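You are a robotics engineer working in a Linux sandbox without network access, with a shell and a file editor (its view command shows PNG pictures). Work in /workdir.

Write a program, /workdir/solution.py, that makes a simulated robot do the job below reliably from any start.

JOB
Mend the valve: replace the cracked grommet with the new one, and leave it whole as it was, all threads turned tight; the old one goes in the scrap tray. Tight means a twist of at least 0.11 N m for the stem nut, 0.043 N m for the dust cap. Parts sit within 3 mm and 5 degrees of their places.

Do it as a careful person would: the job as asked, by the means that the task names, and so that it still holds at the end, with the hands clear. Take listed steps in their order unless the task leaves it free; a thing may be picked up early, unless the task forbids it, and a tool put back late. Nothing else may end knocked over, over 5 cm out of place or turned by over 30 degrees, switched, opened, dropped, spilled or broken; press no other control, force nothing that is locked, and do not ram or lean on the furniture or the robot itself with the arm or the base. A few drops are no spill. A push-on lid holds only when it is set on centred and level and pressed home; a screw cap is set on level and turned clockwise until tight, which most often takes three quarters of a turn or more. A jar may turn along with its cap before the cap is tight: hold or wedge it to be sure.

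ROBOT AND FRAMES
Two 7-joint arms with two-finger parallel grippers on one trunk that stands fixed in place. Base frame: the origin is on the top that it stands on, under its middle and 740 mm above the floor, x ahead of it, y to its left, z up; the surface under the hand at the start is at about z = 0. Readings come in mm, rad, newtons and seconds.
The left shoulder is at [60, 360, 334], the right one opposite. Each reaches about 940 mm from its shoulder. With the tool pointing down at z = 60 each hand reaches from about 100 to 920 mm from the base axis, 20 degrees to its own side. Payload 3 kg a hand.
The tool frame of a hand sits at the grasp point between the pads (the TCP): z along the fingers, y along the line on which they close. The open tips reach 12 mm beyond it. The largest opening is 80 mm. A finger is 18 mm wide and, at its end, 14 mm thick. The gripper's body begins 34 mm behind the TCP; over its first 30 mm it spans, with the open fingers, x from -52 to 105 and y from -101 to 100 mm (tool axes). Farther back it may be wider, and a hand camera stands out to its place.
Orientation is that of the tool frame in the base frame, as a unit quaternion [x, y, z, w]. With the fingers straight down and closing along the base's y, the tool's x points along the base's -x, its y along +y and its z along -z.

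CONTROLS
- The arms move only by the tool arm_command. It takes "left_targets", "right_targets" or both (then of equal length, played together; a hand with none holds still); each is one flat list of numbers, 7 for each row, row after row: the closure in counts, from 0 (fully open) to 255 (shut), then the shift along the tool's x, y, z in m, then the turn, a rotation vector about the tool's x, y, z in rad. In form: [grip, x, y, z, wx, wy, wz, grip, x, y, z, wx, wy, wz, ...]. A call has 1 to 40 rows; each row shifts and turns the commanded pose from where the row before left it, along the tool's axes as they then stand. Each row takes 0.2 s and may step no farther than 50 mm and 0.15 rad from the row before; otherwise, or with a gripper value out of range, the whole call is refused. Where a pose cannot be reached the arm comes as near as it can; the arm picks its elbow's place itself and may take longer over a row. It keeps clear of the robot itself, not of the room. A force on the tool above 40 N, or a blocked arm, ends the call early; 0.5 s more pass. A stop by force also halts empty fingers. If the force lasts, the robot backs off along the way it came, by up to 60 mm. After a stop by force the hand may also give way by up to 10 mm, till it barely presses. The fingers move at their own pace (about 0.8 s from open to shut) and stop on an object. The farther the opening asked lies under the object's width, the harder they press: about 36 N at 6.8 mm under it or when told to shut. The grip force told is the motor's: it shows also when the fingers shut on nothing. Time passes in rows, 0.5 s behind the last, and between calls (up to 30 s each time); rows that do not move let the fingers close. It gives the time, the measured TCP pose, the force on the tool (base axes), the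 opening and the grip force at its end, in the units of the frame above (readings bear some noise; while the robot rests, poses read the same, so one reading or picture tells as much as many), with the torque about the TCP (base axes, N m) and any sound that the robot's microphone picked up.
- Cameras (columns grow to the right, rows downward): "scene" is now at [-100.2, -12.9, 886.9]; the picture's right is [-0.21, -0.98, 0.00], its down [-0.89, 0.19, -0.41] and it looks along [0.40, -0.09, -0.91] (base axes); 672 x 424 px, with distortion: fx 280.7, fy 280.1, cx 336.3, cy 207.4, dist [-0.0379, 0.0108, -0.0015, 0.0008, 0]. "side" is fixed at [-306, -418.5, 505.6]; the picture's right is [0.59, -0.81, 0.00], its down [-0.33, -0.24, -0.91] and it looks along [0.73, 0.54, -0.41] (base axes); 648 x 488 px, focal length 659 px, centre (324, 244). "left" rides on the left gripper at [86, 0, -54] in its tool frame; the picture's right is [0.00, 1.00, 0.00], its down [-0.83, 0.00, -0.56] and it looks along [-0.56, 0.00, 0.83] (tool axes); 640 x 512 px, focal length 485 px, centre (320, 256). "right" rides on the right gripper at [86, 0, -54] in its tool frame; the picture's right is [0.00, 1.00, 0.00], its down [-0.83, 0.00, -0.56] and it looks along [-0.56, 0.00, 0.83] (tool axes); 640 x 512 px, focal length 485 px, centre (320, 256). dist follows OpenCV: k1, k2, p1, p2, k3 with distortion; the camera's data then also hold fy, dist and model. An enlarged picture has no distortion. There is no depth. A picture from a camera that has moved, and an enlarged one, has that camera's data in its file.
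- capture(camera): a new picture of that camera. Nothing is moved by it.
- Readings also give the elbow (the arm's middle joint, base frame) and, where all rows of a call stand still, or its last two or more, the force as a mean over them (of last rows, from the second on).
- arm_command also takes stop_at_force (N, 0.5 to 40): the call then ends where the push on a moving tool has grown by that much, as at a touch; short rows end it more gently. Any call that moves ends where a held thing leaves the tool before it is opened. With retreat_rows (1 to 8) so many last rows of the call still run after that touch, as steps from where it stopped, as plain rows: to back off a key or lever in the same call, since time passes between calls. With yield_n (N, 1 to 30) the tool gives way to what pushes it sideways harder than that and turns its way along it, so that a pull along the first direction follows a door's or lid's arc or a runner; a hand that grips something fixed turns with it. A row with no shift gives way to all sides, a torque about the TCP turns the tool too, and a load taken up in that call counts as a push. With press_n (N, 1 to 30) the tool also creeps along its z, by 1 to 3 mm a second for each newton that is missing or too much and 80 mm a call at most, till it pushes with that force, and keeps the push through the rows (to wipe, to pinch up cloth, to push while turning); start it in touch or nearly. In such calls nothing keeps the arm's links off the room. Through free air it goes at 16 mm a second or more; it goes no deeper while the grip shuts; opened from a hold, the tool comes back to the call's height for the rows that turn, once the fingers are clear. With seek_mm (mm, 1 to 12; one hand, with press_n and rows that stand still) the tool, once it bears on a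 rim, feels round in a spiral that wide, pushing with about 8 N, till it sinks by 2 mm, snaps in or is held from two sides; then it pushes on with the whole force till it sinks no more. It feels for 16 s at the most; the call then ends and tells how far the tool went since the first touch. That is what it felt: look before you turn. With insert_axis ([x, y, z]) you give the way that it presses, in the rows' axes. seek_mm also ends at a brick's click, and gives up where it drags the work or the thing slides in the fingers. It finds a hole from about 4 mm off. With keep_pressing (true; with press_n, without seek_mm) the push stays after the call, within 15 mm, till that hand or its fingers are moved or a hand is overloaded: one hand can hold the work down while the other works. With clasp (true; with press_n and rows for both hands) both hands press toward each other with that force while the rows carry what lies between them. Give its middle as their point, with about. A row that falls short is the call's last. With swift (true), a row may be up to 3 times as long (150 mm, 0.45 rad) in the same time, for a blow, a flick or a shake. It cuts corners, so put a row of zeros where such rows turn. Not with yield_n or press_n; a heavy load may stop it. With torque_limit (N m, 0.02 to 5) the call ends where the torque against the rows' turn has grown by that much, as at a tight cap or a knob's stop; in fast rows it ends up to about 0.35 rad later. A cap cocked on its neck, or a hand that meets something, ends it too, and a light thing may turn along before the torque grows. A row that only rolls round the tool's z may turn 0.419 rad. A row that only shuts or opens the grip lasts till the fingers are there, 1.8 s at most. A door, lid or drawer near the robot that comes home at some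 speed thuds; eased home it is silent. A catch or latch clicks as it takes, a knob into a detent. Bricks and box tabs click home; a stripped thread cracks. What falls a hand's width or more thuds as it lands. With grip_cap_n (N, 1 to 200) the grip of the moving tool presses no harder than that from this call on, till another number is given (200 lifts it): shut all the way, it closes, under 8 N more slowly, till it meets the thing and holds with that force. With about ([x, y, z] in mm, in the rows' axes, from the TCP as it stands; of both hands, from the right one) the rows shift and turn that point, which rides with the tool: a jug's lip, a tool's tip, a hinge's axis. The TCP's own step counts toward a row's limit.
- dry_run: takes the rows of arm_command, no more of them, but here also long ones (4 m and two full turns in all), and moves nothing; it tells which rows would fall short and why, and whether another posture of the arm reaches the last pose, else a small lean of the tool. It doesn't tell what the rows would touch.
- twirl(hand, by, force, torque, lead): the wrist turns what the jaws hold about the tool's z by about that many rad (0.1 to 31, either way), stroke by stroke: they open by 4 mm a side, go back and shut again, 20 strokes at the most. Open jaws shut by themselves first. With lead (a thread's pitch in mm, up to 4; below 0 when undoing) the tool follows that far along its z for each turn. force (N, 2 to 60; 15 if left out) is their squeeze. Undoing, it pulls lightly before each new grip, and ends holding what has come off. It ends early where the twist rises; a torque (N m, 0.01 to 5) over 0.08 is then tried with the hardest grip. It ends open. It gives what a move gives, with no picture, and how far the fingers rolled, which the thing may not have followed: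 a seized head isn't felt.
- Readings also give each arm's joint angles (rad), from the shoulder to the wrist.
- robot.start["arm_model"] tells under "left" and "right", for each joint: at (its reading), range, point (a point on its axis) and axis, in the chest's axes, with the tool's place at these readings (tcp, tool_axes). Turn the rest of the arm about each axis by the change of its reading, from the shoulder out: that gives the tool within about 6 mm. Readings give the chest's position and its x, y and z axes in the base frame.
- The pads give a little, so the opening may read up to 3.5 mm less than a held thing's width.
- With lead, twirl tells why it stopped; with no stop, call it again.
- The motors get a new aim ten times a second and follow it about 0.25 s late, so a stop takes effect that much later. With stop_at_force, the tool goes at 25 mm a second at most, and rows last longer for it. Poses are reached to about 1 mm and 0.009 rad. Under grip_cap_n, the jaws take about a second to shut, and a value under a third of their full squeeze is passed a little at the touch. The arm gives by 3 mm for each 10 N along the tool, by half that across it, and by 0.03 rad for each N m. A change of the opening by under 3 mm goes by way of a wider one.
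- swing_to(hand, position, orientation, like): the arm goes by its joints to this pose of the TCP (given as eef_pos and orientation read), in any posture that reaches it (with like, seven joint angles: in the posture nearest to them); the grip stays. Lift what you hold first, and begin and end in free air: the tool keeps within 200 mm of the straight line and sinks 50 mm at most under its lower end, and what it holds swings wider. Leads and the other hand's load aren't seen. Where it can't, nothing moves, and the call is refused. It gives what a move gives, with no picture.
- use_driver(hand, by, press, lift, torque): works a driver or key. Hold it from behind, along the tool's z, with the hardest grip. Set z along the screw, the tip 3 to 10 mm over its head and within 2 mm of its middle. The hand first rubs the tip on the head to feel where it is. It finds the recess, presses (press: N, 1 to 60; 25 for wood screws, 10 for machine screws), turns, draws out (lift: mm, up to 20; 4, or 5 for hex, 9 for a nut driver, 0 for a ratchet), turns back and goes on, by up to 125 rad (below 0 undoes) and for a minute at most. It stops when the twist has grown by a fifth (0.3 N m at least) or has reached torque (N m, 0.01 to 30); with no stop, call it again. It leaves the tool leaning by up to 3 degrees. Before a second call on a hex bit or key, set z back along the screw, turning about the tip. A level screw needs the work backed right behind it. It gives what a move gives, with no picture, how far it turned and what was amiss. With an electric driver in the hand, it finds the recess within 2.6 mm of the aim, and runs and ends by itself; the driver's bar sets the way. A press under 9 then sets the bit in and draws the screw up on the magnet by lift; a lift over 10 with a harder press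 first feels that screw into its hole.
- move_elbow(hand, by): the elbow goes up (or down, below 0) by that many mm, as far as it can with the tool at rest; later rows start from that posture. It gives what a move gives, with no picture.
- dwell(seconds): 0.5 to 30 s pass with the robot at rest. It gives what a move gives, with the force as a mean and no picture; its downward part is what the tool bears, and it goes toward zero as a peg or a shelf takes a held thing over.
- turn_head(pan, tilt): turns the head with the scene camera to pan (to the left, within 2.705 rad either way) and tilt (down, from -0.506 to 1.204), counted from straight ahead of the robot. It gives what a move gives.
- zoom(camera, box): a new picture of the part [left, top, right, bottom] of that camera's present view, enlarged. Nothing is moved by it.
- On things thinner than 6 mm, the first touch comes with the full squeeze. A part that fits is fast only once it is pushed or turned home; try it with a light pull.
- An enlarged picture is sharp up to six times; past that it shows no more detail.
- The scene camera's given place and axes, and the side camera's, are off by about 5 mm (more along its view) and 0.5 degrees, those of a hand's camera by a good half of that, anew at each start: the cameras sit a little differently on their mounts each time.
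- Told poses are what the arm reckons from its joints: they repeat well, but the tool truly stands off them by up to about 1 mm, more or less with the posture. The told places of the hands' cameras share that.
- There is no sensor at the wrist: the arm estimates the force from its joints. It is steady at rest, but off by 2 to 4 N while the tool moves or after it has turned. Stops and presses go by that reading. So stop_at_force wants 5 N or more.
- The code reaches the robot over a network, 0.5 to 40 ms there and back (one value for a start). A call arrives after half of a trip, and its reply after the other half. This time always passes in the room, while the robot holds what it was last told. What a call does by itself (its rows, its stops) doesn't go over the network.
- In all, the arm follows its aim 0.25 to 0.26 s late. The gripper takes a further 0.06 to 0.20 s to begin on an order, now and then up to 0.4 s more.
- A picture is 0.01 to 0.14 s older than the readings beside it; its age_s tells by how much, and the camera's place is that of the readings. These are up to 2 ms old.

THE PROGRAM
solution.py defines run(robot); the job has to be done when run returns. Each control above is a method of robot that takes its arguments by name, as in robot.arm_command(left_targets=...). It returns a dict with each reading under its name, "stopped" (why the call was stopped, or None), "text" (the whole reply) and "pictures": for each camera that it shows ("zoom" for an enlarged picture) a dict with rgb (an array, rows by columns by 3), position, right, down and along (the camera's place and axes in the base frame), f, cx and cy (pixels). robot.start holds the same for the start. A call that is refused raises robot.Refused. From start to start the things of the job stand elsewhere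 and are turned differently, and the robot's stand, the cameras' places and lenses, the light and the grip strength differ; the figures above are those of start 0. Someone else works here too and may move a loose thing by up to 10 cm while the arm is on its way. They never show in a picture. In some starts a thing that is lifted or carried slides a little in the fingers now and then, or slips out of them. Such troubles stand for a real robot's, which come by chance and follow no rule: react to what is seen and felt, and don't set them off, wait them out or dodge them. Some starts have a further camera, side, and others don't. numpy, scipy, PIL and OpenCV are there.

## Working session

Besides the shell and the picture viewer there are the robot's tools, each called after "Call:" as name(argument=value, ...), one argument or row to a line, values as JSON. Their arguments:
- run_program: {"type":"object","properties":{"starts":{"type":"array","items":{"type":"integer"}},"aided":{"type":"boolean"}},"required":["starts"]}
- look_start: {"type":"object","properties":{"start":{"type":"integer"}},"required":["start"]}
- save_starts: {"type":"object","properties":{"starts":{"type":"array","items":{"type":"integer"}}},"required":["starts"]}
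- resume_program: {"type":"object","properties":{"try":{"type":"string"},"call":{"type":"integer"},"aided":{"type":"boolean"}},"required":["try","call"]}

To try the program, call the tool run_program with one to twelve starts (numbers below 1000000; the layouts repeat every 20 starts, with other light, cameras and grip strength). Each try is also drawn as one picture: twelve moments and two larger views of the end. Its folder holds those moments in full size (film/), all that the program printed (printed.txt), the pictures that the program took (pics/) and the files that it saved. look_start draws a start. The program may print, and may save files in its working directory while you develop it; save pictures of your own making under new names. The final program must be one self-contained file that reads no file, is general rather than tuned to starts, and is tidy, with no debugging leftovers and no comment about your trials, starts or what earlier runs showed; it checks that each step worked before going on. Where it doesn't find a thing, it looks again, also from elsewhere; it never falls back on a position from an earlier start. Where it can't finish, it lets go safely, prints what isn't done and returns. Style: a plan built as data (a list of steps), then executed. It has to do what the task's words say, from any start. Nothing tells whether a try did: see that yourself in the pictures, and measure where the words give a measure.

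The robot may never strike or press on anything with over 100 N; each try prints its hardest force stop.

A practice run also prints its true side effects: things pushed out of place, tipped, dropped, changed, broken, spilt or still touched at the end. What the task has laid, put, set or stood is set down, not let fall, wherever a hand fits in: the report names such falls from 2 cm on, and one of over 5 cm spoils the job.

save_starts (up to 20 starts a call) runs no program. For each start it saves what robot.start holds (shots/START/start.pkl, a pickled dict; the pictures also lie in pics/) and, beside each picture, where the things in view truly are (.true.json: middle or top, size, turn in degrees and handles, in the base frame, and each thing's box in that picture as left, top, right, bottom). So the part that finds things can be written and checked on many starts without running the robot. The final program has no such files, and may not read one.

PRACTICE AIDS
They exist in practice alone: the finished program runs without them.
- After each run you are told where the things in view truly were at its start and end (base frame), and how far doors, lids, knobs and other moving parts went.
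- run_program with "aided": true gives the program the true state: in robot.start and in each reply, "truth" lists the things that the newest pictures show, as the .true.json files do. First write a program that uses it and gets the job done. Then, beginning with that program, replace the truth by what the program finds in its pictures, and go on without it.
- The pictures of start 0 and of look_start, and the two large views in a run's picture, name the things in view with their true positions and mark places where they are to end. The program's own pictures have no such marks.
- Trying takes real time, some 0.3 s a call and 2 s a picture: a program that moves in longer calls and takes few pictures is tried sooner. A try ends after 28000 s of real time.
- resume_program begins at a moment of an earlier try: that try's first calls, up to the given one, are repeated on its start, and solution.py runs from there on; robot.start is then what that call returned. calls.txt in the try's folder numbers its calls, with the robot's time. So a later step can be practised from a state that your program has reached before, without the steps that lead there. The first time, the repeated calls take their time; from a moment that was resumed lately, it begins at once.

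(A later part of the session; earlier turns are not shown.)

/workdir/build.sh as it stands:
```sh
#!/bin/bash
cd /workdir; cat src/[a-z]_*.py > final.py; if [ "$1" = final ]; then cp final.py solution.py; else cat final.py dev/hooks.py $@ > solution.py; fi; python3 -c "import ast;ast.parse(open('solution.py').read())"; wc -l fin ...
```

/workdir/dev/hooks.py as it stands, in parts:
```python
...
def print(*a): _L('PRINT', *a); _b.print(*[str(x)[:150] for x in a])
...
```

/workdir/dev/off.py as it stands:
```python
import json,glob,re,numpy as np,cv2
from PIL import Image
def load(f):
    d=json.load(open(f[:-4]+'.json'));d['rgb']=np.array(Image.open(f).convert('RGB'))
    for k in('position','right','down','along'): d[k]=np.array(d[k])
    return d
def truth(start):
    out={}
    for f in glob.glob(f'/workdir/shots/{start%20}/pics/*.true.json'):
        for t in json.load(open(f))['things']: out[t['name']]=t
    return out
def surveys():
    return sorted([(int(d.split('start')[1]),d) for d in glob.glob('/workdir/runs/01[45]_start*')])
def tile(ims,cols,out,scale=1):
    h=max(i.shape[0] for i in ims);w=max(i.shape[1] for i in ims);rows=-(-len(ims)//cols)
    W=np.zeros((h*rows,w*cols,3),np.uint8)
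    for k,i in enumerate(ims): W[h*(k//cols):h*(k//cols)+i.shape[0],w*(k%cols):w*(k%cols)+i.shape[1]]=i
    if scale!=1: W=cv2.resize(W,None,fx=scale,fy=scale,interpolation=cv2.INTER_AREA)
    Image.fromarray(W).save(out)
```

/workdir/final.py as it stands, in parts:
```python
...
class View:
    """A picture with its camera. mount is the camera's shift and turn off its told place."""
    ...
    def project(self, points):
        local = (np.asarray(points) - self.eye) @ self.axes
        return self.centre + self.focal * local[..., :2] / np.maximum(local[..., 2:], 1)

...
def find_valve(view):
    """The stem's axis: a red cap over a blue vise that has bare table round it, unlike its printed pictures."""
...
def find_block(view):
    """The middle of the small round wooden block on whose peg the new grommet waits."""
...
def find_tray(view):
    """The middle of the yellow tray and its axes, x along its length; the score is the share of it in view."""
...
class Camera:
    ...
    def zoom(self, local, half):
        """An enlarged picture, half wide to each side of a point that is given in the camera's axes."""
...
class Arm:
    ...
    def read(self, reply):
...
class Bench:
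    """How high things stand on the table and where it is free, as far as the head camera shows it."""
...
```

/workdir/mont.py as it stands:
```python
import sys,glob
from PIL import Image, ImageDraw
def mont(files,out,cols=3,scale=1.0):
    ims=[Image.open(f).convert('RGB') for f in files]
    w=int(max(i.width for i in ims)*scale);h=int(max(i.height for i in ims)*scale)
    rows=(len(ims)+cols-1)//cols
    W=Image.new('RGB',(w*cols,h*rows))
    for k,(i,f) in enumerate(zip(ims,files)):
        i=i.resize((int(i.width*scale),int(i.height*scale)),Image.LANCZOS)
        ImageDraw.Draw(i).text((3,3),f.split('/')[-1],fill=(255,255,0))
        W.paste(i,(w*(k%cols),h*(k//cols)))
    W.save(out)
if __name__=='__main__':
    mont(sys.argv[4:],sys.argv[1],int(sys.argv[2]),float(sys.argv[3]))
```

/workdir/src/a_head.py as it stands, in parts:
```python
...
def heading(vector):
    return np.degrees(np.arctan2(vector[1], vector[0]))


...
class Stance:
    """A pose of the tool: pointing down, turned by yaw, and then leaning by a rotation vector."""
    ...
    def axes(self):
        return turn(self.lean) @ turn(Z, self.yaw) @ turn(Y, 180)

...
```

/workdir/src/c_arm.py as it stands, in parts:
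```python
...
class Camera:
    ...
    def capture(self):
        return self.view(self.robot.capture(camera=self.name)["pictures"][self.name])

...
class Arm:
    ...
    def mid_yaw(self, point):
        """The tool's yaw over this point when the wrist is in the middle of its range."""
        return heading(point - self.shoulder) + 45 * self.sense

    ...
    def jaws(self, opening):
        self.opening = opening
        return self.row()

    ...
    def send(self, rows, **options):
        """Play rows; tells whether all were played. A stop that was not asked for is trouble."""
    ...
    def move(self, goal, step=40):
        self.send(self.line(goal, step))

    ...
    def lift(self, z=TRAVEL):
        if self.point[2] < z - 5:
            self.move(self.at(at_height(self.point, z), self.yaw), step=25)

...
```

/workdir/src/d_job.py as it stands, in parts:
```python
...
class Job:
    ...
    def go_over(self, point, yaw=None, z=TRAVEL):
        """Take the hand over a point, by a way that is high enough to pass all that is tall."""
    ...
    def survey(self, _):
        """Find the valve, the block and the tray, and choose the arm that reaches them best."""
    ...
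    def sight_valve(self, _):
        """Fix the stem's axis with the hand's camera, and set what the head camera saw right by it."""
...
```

```bash
cd /workdir && cat dev/t5.py; ls runs/022_start6/pics | tr '\n' ' '; sed -n 126,141p runs/022_start6/log.txt | cut -c1-200; grep -o "q3 [-0-9.]*" runs/022_start17/log.txt | uniq -c | awk '{printf "%s(%s) ", $3,$1}'; grep INHAND runs/022_*/log.txt | cut -c1-150
```

```text
import sys;sys.path.insert(0,'dev')
from off import *
exec(open('final.py').read())
ims=[]
for d in sys.argv[1:]:
    f=sorted(glob.glob(d+'/pics/*zoom.png'))[0]
    v=View(load(f));V=find_valve(v);G=find_block(v);B=Bench(v,V,G,[type("A",(),dict(shoulder=np.array([60,y,334]))) for y in (360,-360)]);print(d,V,G,find_tray(v).score)
    m=v.rgb.copy()
    for p in B.free: cv2.circle(m,tuple(int(x) for x in v.project(p)),0,(0,255,0))
    for p in B.tops: cv2.circle(m,tuple(int(x) for x in v.project(p*[1,1,0])),1,[int(x) for x in cv2.applyColorMap(np.uint8([[min(255,p[2]*2)]]),cv2.COLORMAP_JET)[0,0,::-1]])
    ims.append(m)
tile(ims,min(len(ims),3),'pics/a.png',1 if len(ims)<3 else .9)
000_left.json 000_left.png 000_right.json 000_right.png 000_scene.json 000_scene.png 000_side.json 000_side.png 007_zoom.json 007_zoom.png 008_zoom.json 008_zoom.png 040_zoom.json 040_zoom.png 045_zoom.json 045_zoom.png 048_zoom.json 048_zoom.png 051_zoom.json 051_zoom.png 055_zoom.json 055_zoom.png 084_zoom.json 084_zoom.png 114_left.json 114_left.png 118_zoom.json 118_zoom.png 125_zoom.json 125_zoom.png 129_zoom.json 129_zoom.png 178_left.json 178_left.png 181_zoom.json 181_zoom.png 188_zoom.json 188_zoom.png 192_zoom.json 192_zoom.png 204_left.json 204_left.png 208_zoom.json 208_zoom.png 214_zoom.json 214_zoom.png 218_zoom.json 218_zoom.png 229_left.json 229_left.png 233_zoom.json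 233_zoom.png 240_zoom.json 240_zoom.png 244_zoom.json 244_zoom.png 247_zoom.json 247_zoom.png 257_zoom.json 257_zoom.png 266_zoom.json 266_zoom.png 269_zoom.json 269_zoom.png 272_zoom.json 272_zoom.png 278_zoom.json 278_zoom.png 282_zoom.json 282_zoom.png 286_zoom.json 286_zoom.png 290_zoom.json 290_zoom.png 294_zoom.json 294_zoom.png 297_zoom.json 297_zoom.png 303_zoom.json 303_zoom.png 306_zoom.json 306_zoom.png 310_zoom.json 310_zoom.png 315_zoom.json 315_zoom.png 319_zoom.json 319_zoom.png 323_zoom.json 323_zoom.png 327_zoom.json 327_zoom.png 330_zoom.json 330_zoom.png 334_zoom.json 334_zoom.png 338_zoom.json 338_zoom.png     #155 l t182 n4 [140.5 -35.   40.1] [-0.  -0.3  0.1] w 14.3 ff 23.8 F [ 0  0 -2] T 0.08 q3 -0.1 q4 2.68   {'stem nut': (140, -35, 26, 90, 1)}
    > see_in_hand stem nut
      REC 156 stem nut None true (140, -35, 26, 90, 1)
      REC 156 stem nut <[141.46 -34.72  32.16] tilt 26.6 spin 0 s 0.26> true (140, -35, 26, 90, 1)
    < see_in_hand <[140.91 -34.72  32.55] tilt 26.6 spin 0 s 0.26>
    INHAND stem nut [-0.37  0.27  0.05] tilt 26.6 s 0.26 true (array([ 0.58, -0.03,  6.6 ]), 1)
    > lower stem nut [[140.   -35.    17.61] yaw -0 lean [0. 0. 0.]]
      #157 l t184 n4 [140.2 -35.   22.1] [-0.5  0.2  0.1] w 14.3 ff 24.0 F [ 0  0 -2] T -0.02 q3 -0.1 q4 2.66   {'stem nut': (140, -35, 8, 90, 0)}
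      #158 l t185 n17 [140.2 -35.   22. ] [-0.5  0.2  0.1] w 14.3 ff 24.1 F [ 1 -1  0] T -0.08 q3 -0.0 q4 2.66 STOP stopped in row 3 (left hand): the force on the tool changed by as much as was asked;
      #159 l t185 n1 [140.3 -34.8  23. ] [-0.5  0.2  0.1] w 14.3 ff 23.9 F [ 0 -1 -1] T -0.1 q3 -0.0 q4 2.66   {'stem nut': (140, -35, 9, 90, 0)}
      > let_go stem nut
        #160 l t187 n1 [140.3 -34.9  22.9] [-0.5  0.2  0.1] w 25.3 ff 0.0 F [ 0 -2 -1] T -0.07 q3 -0.0 q4 2.66   {'stem nut': (140, -35, 8, 90, 0)}
        #161 l t188 n3 [140.1 -35.3  48. ] [-0.5  0.2  0.1] w 25.3 ff 0.0 F [ 1  1 -3] T -0.07 q3 -0.1 q4 2.69   
    > see_loose stem nut 8
      REC 162 stem nut <[139.95 -35.02   7.5 ] tilt 0.0 spin -0 s 0.49> true (140, -35, 8, 90, 0)
    < see_loose <[139.95 -35.02   7.5 ] tilt 0.0 spin -0 s 0.49>
0.1(1) -0.6(1) -0.0(1) -0.1(1) 0.3(1) 0.2(1) 0.1(1) 0.0(1) 0.3(2) 0.5(2) 0.2(5) 0.4(1) 0.2(1) 0.4(1) 0.2(1) 0.4(1) 0.2(1) 0.3(1) 0.2(1) 0.3(1) 0.2(1) 0.3(1) 0.2(1) 0.3(1) 0.2(1) 0.4(1) 0.2(1) 0.3(1) 0.2(1) 0.3(1) 0.2(1) 0.3(1) 0.2(1) 0.4(1) 0.2(1) 0.4(1) 0.2(1) 0.4(1) 0.2(1) 0.4(1) 0.2(1) 0.4(1) 0.2(1) 0.4(1) 0.2(1) 0.4(3) 0.3(2) 0.2(1) 0.1(5) 0.3(2) 0.4(1) 0.3(4) 0.4(1) 0.2(1) 0.4(1) 0.2(1) 0.4(1) 0.2(1) 0.4(1) 0.2(1) 0.4(1) 0.2(1) 0.4(1) 0.2(1) 0.4(1) 0.2(1) 0.4(1) 0.2(1) 0.4(1) 0.2(1) 0.4(1) 0.2(1) 0.4(1) 0.2(1) 0.4(1) 0.2(1) 0.4(1) 0.2(1) 0.4(1) 0.2(1) 0.4(1) 0.2(1) 0.4(1) 0.2(1) 0.4(1) 0.2(1) 0.4(1) 0.2(1) 0.4(1) 0.2(1) 0.4(1) 0.2(1) 0.4(1) 0.2(1) 0.4(1) 0.2(1) 0.4(1) 0.2(1) 0.4(1) 0.2(1) 0.4(1) 0.2(1) 0.4(1) 0.2(1) 0.4(1) 0.2(1) 0.4(1) 0.2(1) 0.4(1) 0.2(1) 0.4(1) 0.2(1) 0.4(1) 0.2(1) 0.4(1) 0.2(1) 0.4(1) 0.2(1) 0.4(1) 0.2(1) 0.4(1) 0.2(1) 0.4(1) 0.2(1) 0.4(1) 0.5(2) 0.4(2) 0.3(1) 0.2(4) 0.3(1) 0.5(2) 0.4(4) 0.5(2) 0.2(1) 0.3(2) 0.1(1) -0.0(1) -0.1(1) -0.0(2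) 0.1(1) 0.3(1) 0.7(1) 0.6(1) 0.7(1) 0.6(5) 0.7(2) 0.9(1) 0.5(1) 0.3(4) 0.5(1) 0.6(1) 0.8(1) 0.6(1) 0.5(5) 0.8(5) 0.7(4) 0.8(1) 1.0(1) 0.6(1) 0.8(1) 0.3(1) 0.2(2) 0.1(3) 0.2(1) 0.8(1) 2.1(1) 2.2(2) 2.3(3) 2.4(3) 2.3(2) 2.1(1) 2.5(1) 2.6(4) 2.5(1) 2.0(1) 2.3(1) 2.4(4) 2.3(1) 2.5(1) 2.3(1) 2.5(1) 2.3(1) 2.5(1) 2.3(1) 2.5(1) 2.3(1) 2.5(1) 2.3(3) 2.2(3) 2.4(1) 2.5(6) 2.3(1) 2.5(1) 2.3(1) 2.5(1) 2.4(1) 2.5(1) 2.4(1) 2.5(1) 2.3(1) 2.5(1) 2.4(1) 2.5(1) 2.4(1) 2.5(1) 2.4(1) 2.5(1) 2.4(1) 2.5(1) 2.4(1) 2.5(1) 2.3(1) 2.5(1) 2.4(1) 2.5(1) 2.3(1) 2.5(1) 2.3(1) 2.5(1) 2.3(1) 2.5(1) 2.3(1) 2.5(1) 2.3(1) 2.5(1) 2.4(1) 2.5(1) 2.3(1) 2.5(1) 2.4(1) 2.5(1) 2.4(1) 2.5(1) 2.3(1) 2.5(1) 2.4(1) 2.5(1) 2.3(1) 2.5(1) 2.3(1) 2.5(1) 2.3(1) 2.5(1) 2.3(1) 2.5(1) 2.4(2) 2.3(4) 2.4(4) 2.3(1) 2.5(1) 2.3(1) 2.5(1) 2.3(1) 2.5(1) 2.4(3) 2.3(2) 2.4(1) 2.5(7) 2.4(5) 2.3(1) 2.0(1) 2.5(6) 2.0(1) 2.4(3) 2.5(2) 2.3(1) 2.4(1) 2.3(1) 2.5(1) 2.3(1) 2.5(1) 2.3(1) 2.5(1) 2.3(1) 2.5(1) 2.3(2) 2.2(4) 2.4(3) 2.5(2) 2.3(1) 2.4(1) 2.3(1) 2.4(1) 2.3(1) 2.4(1) 2.3(1) 2.4(1) 2.3(1) 2.5(1) 2.3(1) 2.4(1) 2.3(1) 2.4(1) 2.3(1) 2.4(1) 2.3(1) 2.4(3) 2.3(3) 2.4(7) 2.3(5) 2.4(4) 2.3(4) 2.5(1) 2.4(3) 2.3(4) 2.5(1) 2.4(3) 2.3(4) 2.4(6) 2.1(2) 2.6(1) 2.2(1) runs/022_start14/log.txt:    INHAND dust cap [ 0.11 -0.1  -0.25] tilt 0.1 s 0.39 true (array([-0.59, -0.06, -0.3 ]), 0)
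runs/022_start14/log.txt:    INHAND stem nut [-0.59 -0.06  0.35] tilt 1.2 s 0.37 true (array([ 0.33,  0.5 , -0.5 ]), 0)
runs/022_start14/log.txt:    INHAND seat washer [-0.16 -0.09 -0.37] tilt 0.2 s 0.52 true (array([-0.86,  0.29,  0.  ]), 0)
runs/022_start14/log.txt:    INHAND cracked grommet [-0.01 -0.12  0.01] tilt 0.5 s 0.40 true (array([ 0.02,  0.15, -0.2 ]), 1)
runs/022_start14/log.txt:  INHAND new grommet [-0.31 -0.08 -2.3 ] tilt 1.1 s 0.37 true (array([-0.29, -0.  , -2.8 ]), 1)
runs/022_start14/log.txt:  INHAND seat washer [0.17 0.03 2.72] tilt 0.2 s 0.45 true (array([0.08, 0.4 , 2.6 ]), 0)
runs/022_start14/log.txt:  INHAND stem nut [-0.13 -0.1  -0.47] tilt 0.9 s 0.47 true (array([-0.3 ,  0.19, -0.2 ]), 1)
runs/022_start14/log.txt:  INHAND dust cap [ 0.19 -0.11 -0.69] tilt 0.3 s 0.42 true (array([-0.31,  0.27, -0.1 ]), 0)
runs/022_start17/log.txt:    INHAND dust cap [ 0.08  0.08 -1.24] tilt 0.8 s 0.42 true (array([-0.5 , -0.43, -1.3 ]), 0)
runs/022_start17/log.txt:    INHAND stem nut [0.18 0.09 1.22] tilt 0.3 s 0.40 true (array([ 0.88, -0.28,  1.4 ]), 0)
runs/022_start17/log.txt:    INHAND seat washer [-0.21  0.08  0.37] tilt 0.4 s 0.52 true (array([-0.13,  0.16,  0.6 ]), 0)
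runs/022_start17/log.txt:    INHAND cracked grommet [-0.25  0.07  0.04] tilt 0.3 s 0.44 true (array([-0.93,  0.  , -0.3 ]), 1)
runs/022_start17/log.txt:  INHAND new grommet [-0.12  0.13 -1.58] tilt 0.5 s 0.43 true (array([ 0.32, -0.23, -2.1 ]), 0)
runs/022_start17/log.txt:  INHAND seat washer [0.53 0.17 3.07] tilt 0.1 s 0.46 true (array([ 1.91, -0.19,  2.1 ]), 0)
runs/022_start17/log.txt:  INHAND stem nut [-0.    0.05  1.12] tilt 0.2 s 0.43 true (array([ 0.1 , -0.44,  1.  ]), 0)
runs/022_start17/log.txt:  INHAND dust cap [0.12 0.07 0.52] tilt 0.2 s 0.42 true (array([ 0.06, -0.26,  0.3 ]), 0)
runs/022_start4/log.txt:    INHAND dust cap [ 0.44 -0.11 -0.74] tilt 0.5 s 0.43 true (array([ 0.  , -0.34, -0.  ]), 0)
runs/022_start4/log.txt:    INHAND stem nut [ 0.43 -0.04 -0.7 ] tilt 0.6 s 0.41 true (array([ 0.83,  0.04, -0.3 ]), 0)
runs/022_start4/log.txt:    INHAND seat washer [ 0.27 -0.09 -0.54] tilt 0.5 s 0.55 true (array([ 0.8 , -0.36, -0.5 ]), 0)
runs/022_start4/log.txt:    INHAND cracked grommet [ 0.16 -0.06  0.1 ] tilt 1.1 s 0.42 true (array([ 0.44, -0.23,  0.3 ]), 1)
runs/022_start4/log.txt:  INHAND new grommet [ 0.06 -0.11 -1.7 ] tilt 0.3 s 0.40 true (array([ 0.48, -0.56, -1.5 ]), 0)
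runs/022_start4/log.txt:  INHAND seat washer [ 0.26 -0.01  2.02] tilt 0.3 s 0.47 true (array([0.69, 0.3 , 2.6 ]), 0)
runs/022_start4/log.txt:  INHAND stem nut [ 0.42 -0.07 -0.11] tilt 0.3 s 0.48 true (array([ 0.49, -0.3 , -0.4 ]), 0)
runs/022_start4/log.txt:  INHAND dust cap [ 0.24 -0.08 -0.6 ] tilt 0.4 s 0.46 true (array([ 0.43,  0.4 , -0.2 ]), 0)
runs/022_start6/log.txt:    INHAND dust cap [-0.19 -0.05  0.42] tilt 0.4 s 0.43 true (array([-0.77,  0.28,  0.1 ]), 1)
runs/022_start6/log.txt:    INHAND stem nut [-0.37  0.27  0.05] tilt 26.6 s 0.26 true (array([ 0.58, -0.03,  6.6 ]), 1)
runs/022_start6/log.txt:    INHAND seat washer [-0.37 -0.02 -0.44] tilt 0.3 s 0.52 true (array([-0.69,  0.09, -0.4 ]), 0)
runs/022_start6/log.txt:    INHAND cracked grommet [-0.07 -0.07 -0.07] tilt 0.1 s 0.48 true (array([-0.07,  0.  , -0.5 ]), 0)
runs/022_start6/log.txt:  INHAND new grommet [-0.44 -0.06  0.67] tilt 0.5 s 0.42 true (array([-0.48, -0.1 ,  0.7 ]), 1)
```

```bash
cd /workdir && cat > dev/t5.py <<'E'
import sys;sys.path.insert(0,'dev')
from off import *
exec(open('final.py').read())
ims=[]
for a in sys.argv[1:]:
    d=a.split('/pics')[0]
    f=sorted(glob.glob(d+'/pics/*zoom.png'))[1]
    v=View(load(f));V=find_valve(v)
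    if a!=d: v=View(load(a))
    G=find_block(v);B=Bench(v,V,G,[type("A",(),dict(shoulder=np.array([60,y,334]))) for y in (360,-360)]);print(d,V,G,find_tray(v).score)
    m=v.rgb.copy()
    for p in B.free: cv2.circle(m,tuple(int(x) for x in v.project(p)),0,(0,255,0))
    for p in B.tops: cv2.circle(m,tuple(int(x) for x in v.project(p*[1,1,0])),1,[int(x) for x in cv2.applyColorMap(np.uint8([[min(255,p[2]*2)]]),cv2.COLORMAP_JET)[0,0,::-1]])
    ims.append(m)
tile(ims,min(len(ims),3),'pics/a.png',1 if len(ims)<3 else .9)
E
python3 dev/t5.py runs/022_start6/pics/278_zoom.png; cp pics/a.png pics/b.png; python3 mont.py pics/a.png 2 1 pics/b.png runs/022_start6/pics/278_zoom.png runs/022_start6/pics/040_zoom.png runs/022_start6/pics/282_zoom.png
```

```text
Traceback (most recent call last):
  File "/workdir/dev/t5.py", line 10, in <module>
    G=find_block(v);B=Bench(v,V,G,[type("A",(),dict(shoulder=np.array([60,y,334]))) for y in (360,-360)]);print(d,V,G,find_tray(v).score)
                                                                                                                      ^^^^^^^^^^^^^^^^^^
AttributeError: 'NoneType' object has no attribute 'score'
```

View /workdir/pics/a.png

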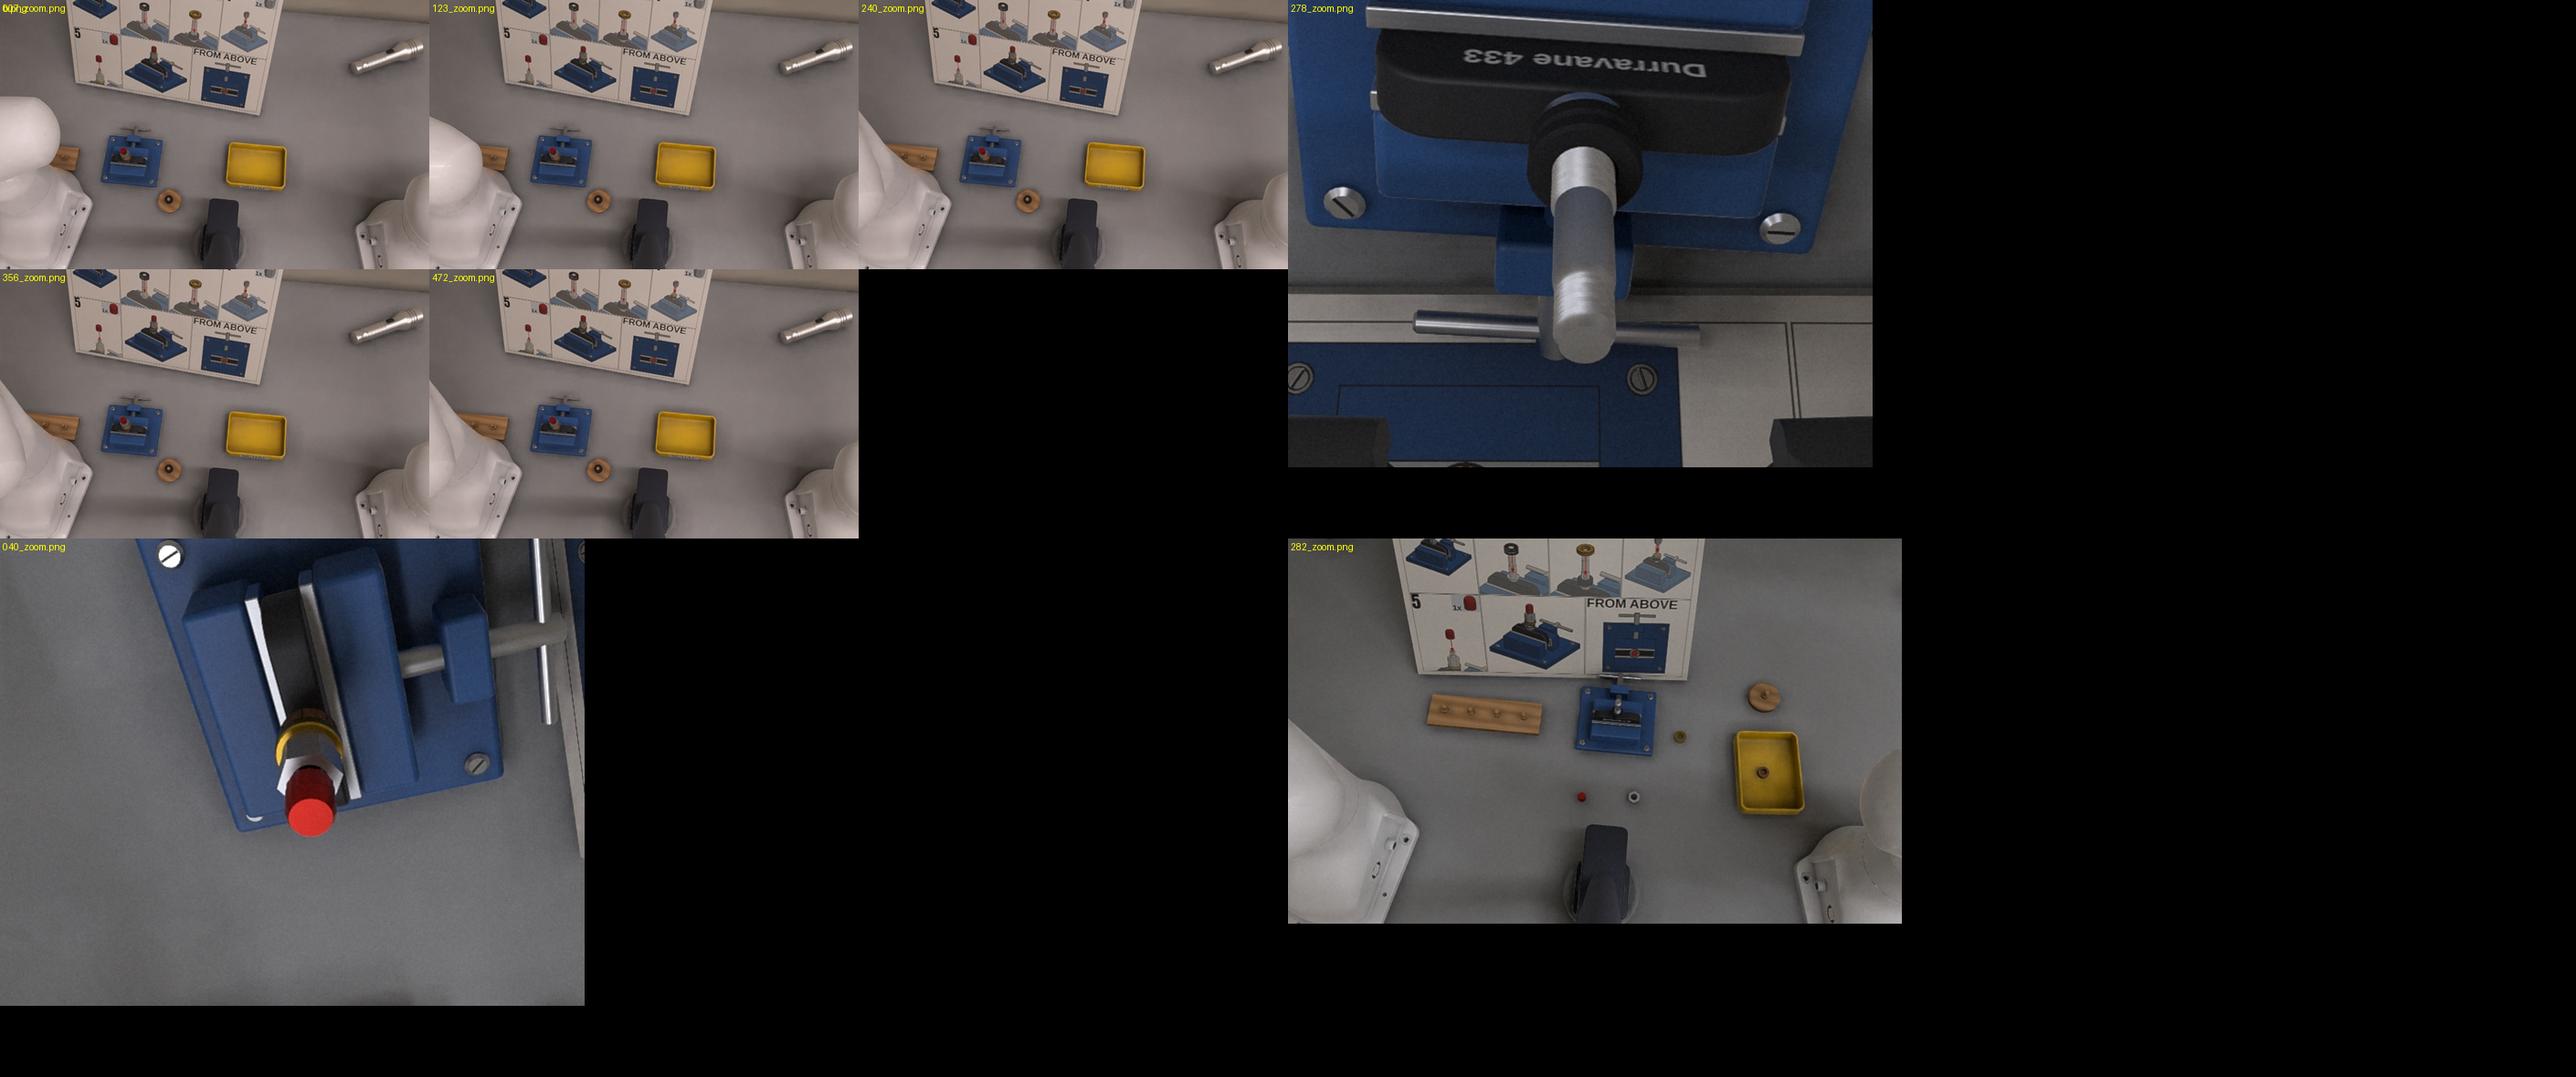

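```bash
cd /workdir && grep CAL runs/022_start6/log.txt; cat > dev/t7.py <<'E'
import sys,pickle;sys.path.insert(0,'dev')
from off import *
exec(open('final.py').read())
d='runs/022_start6'
P=[pickle.load(open(f,'rb')) for f in sorted(glob.glob(d+'/fit_*.pkl'))]
mount=P[8]['mount'];V=np.array([250,0,0.])
B=eval(sys.argv[1])
views=[]
for k in (0,1,4):
    p=P[k];views.append(View(dict(p['picture'],rgb=cv2.imdecode(p['jpg'],1)),mount))
views+=[View(load(d+'/pics/'+n),mount) for n in ('114_left.png','178_left.png','204_left.png')]
ims=[]
for v in views:
    m=(255*(v.rgb/255.)**.6).astype('u1')
    for x0,x1,h,z in B:
        q=v.project(V+np.array([[x0,-h,z],[x1,-h,z],[x1,h,z],[x0,h,z]]))
        cv2.polylines(m,[np.int32(q*16)],True,(255,255,0),1,cv2.LINE_AA,4)
    ims.append(m)
tile(ims,3,'pics/a.png',.8)
E
python3 dev/t7.py "[(-35,60,57,8),(-24,24,37,35),(-6,6,33,52),(45,57,12,30),(68,74,30,22)]"
```

```text
CAL left [250.16   0.01  96.5 ] [-0.35  1.46  2.13  0.08  0.    0.03]
```

View /workdir/pics/a.png

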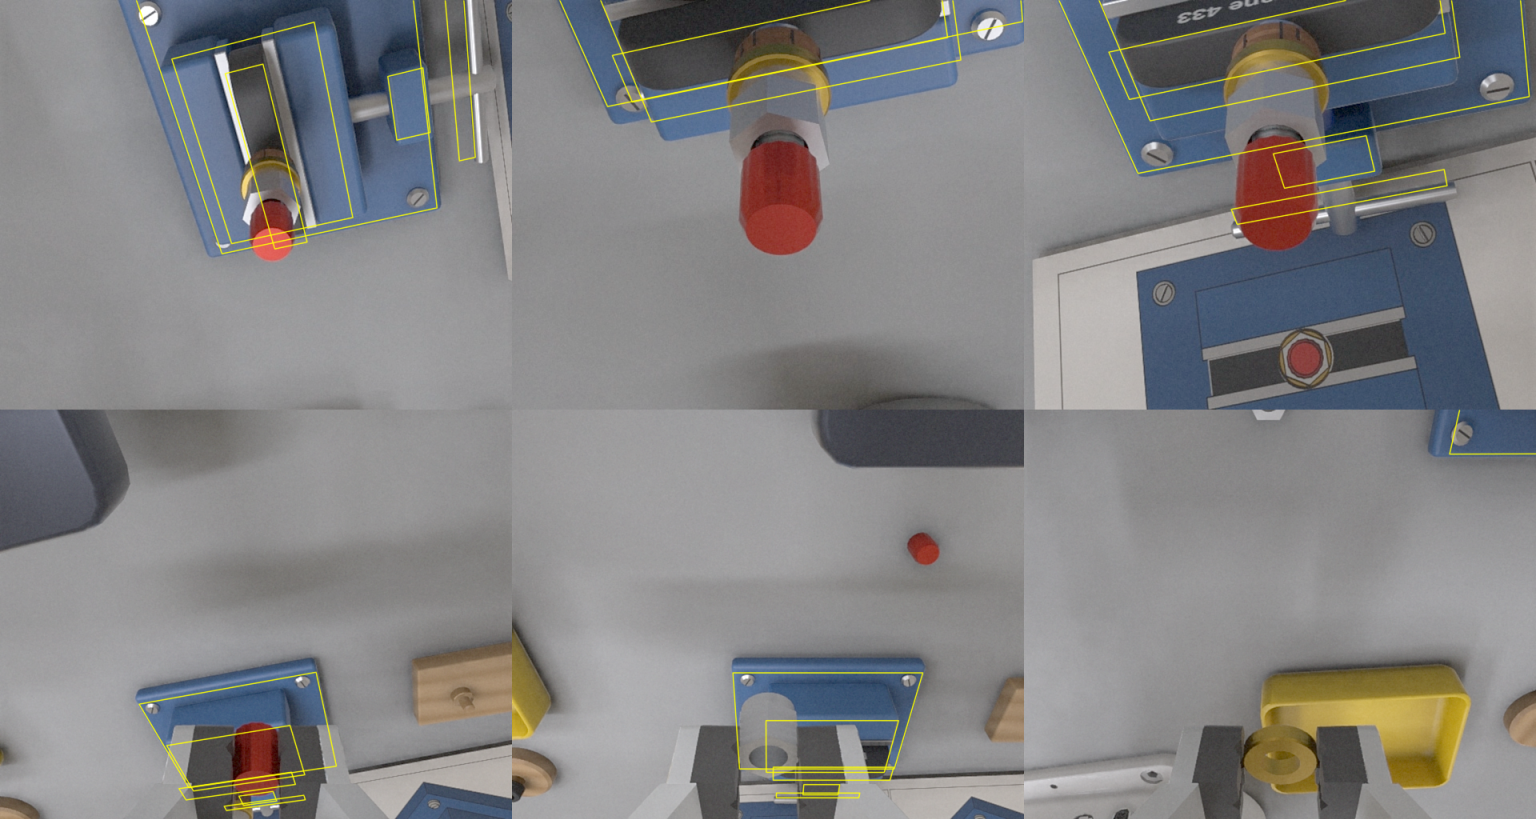

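```bash
cd /workdir && cat > dev/x2.py <<'E'
def run(robot):
    import pickle
    job = Job(robot); job.survey(None); job.sight_valve(None); arm = job.arm
    out = []
    mid = arm.mid_yaw(job.valve)
    for yaw in (0, 45, 90, 135, 180):
        if abs(yaw - mid) > 135: continue
        s = Stance(job.valve, yaw)
        job.go_over(job.valve + s.axes[:, 0] * 25, yaw, 135)
        out.append(arm.camera.capture().picture)
    arm.lift(400); arm.send(arm.jaws(29))
    eye = np.array(robot.start['pictures']['side']['position']); side = Camera(robot, 'side')
    p = np.array([280., -20, 330]); g = []
    for d in (90, 0):
        arm.move(Stance(p, heading(p - eye) + d))
        v = View(side.first)
        g.append((side.zoom((p + 80 * Z - v.eye) @ v.axes, 170).picture, arm.point, arm.axes))
    pickle.dump((out, arm.camera.mount, job.valve, g), open('v.pkl', 'wb'))
E
./build.sh dev/x2.py
```

```text
1189 final.py
```

Call:
run_program(
  starts=[0],
  aided=true,
)

```text
start 0: the program ran to its end; ended at 47 s after 93 calls; force stops 0; side effects: none; picture: runs/023_start0/film.png
truly, at the start (base frame, mm): new grommet middle [287.0, -8.0, 20.0], turned -80.0 degrees; seat washer middle [250.0, 100.0, 68.0], turned -90.0 degrees; stem nut middle [250.0, 100.0, 78.0], turned -90.0 degrees; dust cap middle [250.0, 100.0, 97.0], turned -90.0 degrees; cracked grommet middle [250.0, 100.0, 62.0], turned -90.0 degrees; scrap top [270.0, -160.0, 4.0], turned -90.0 degrees; leaflet middle [472.0, 152.0, 133.0], turned -99.0 degrees; peg stand middle [250.0, 300.0, 13.0], turned -90.0 degrees
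truly, at the end (base frame, mm): new grommet middle [287.0, -8.0, 20.0], turned -80.0 degrees; seat washer middle [250.0, 100.0, 68.0], turned -90.0 degrees; stem nut middle [250.0, 100.0, 78.0], turned -90.0 degrees; dust cap middle [250.0, 100.0, 97.0], turned -90.0 degrees; cracked grommet middle [250.0, 100.0, 62.0], turned -90.0 degrees; scrap top [270.0, -160.0, 4.0], turned -90.0 degrees; round peg block middle [287.0, -8.0, 13.0], turned -80.0 degrees; scrap tray middle [270.0, -160.0, 14.0], turned -90.0 degrees; leaflet middle [472.0, 152.0, 133.0], turned -99.0 degrees; oil can middle [580.0, 650.0, 93.0], turned -70.0 degrees
```

```bash
cd /workdir && cat > dev/t7.py <<'E'
import sys,pickle;sys.path.insert(0,'dev')
from off import *
exec(open('final.py').read())
out,mount,V,g=pickle.load(open('runs/023_start0/v.pkl','rb'));V[2]=0
B=eval(sys.argv[1])
ims=[]
for v in [View(p,mount) for p in out][:4]:
    m=(255*(v.rgb/255.)**.6).astype('u1')
    for x0,x1,h,z in B:
        q=v.project(V+np.array([[x0,-h,z],[x1,-h,z],[x1,h,z],[x0,h,z]]))
        cv2.polylines(m,[np.int32(q*16)],True,(255,255,0),1,cv2.LINE_AA,4)
    ims.append(m)
for k,(p,pt,ax) in enumerate(g):
    v=View(p);m=(255*(v.rgb/255.)**.6).astype('u1')
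    for a in range(-100,121,20):
        for z in (12,-14,-34,-64,-100,-140):
            q=v.project(pt+ax[:,k]*a+ax[:,2]*z);cv2.circle(m,tuple(int(x) for x in q),2,(255,0,0) if a else (0,255,0),-1)
    ims.append(m)
tile(ims,3,'pics/a.png',1)
E
python3 dev/t7.py "[(-40,60,57,8),(-25,25,37,42),(-6,6,35,52),(46,58,12,34),(74,80,30,26)]"
```

```text
(no output)
```

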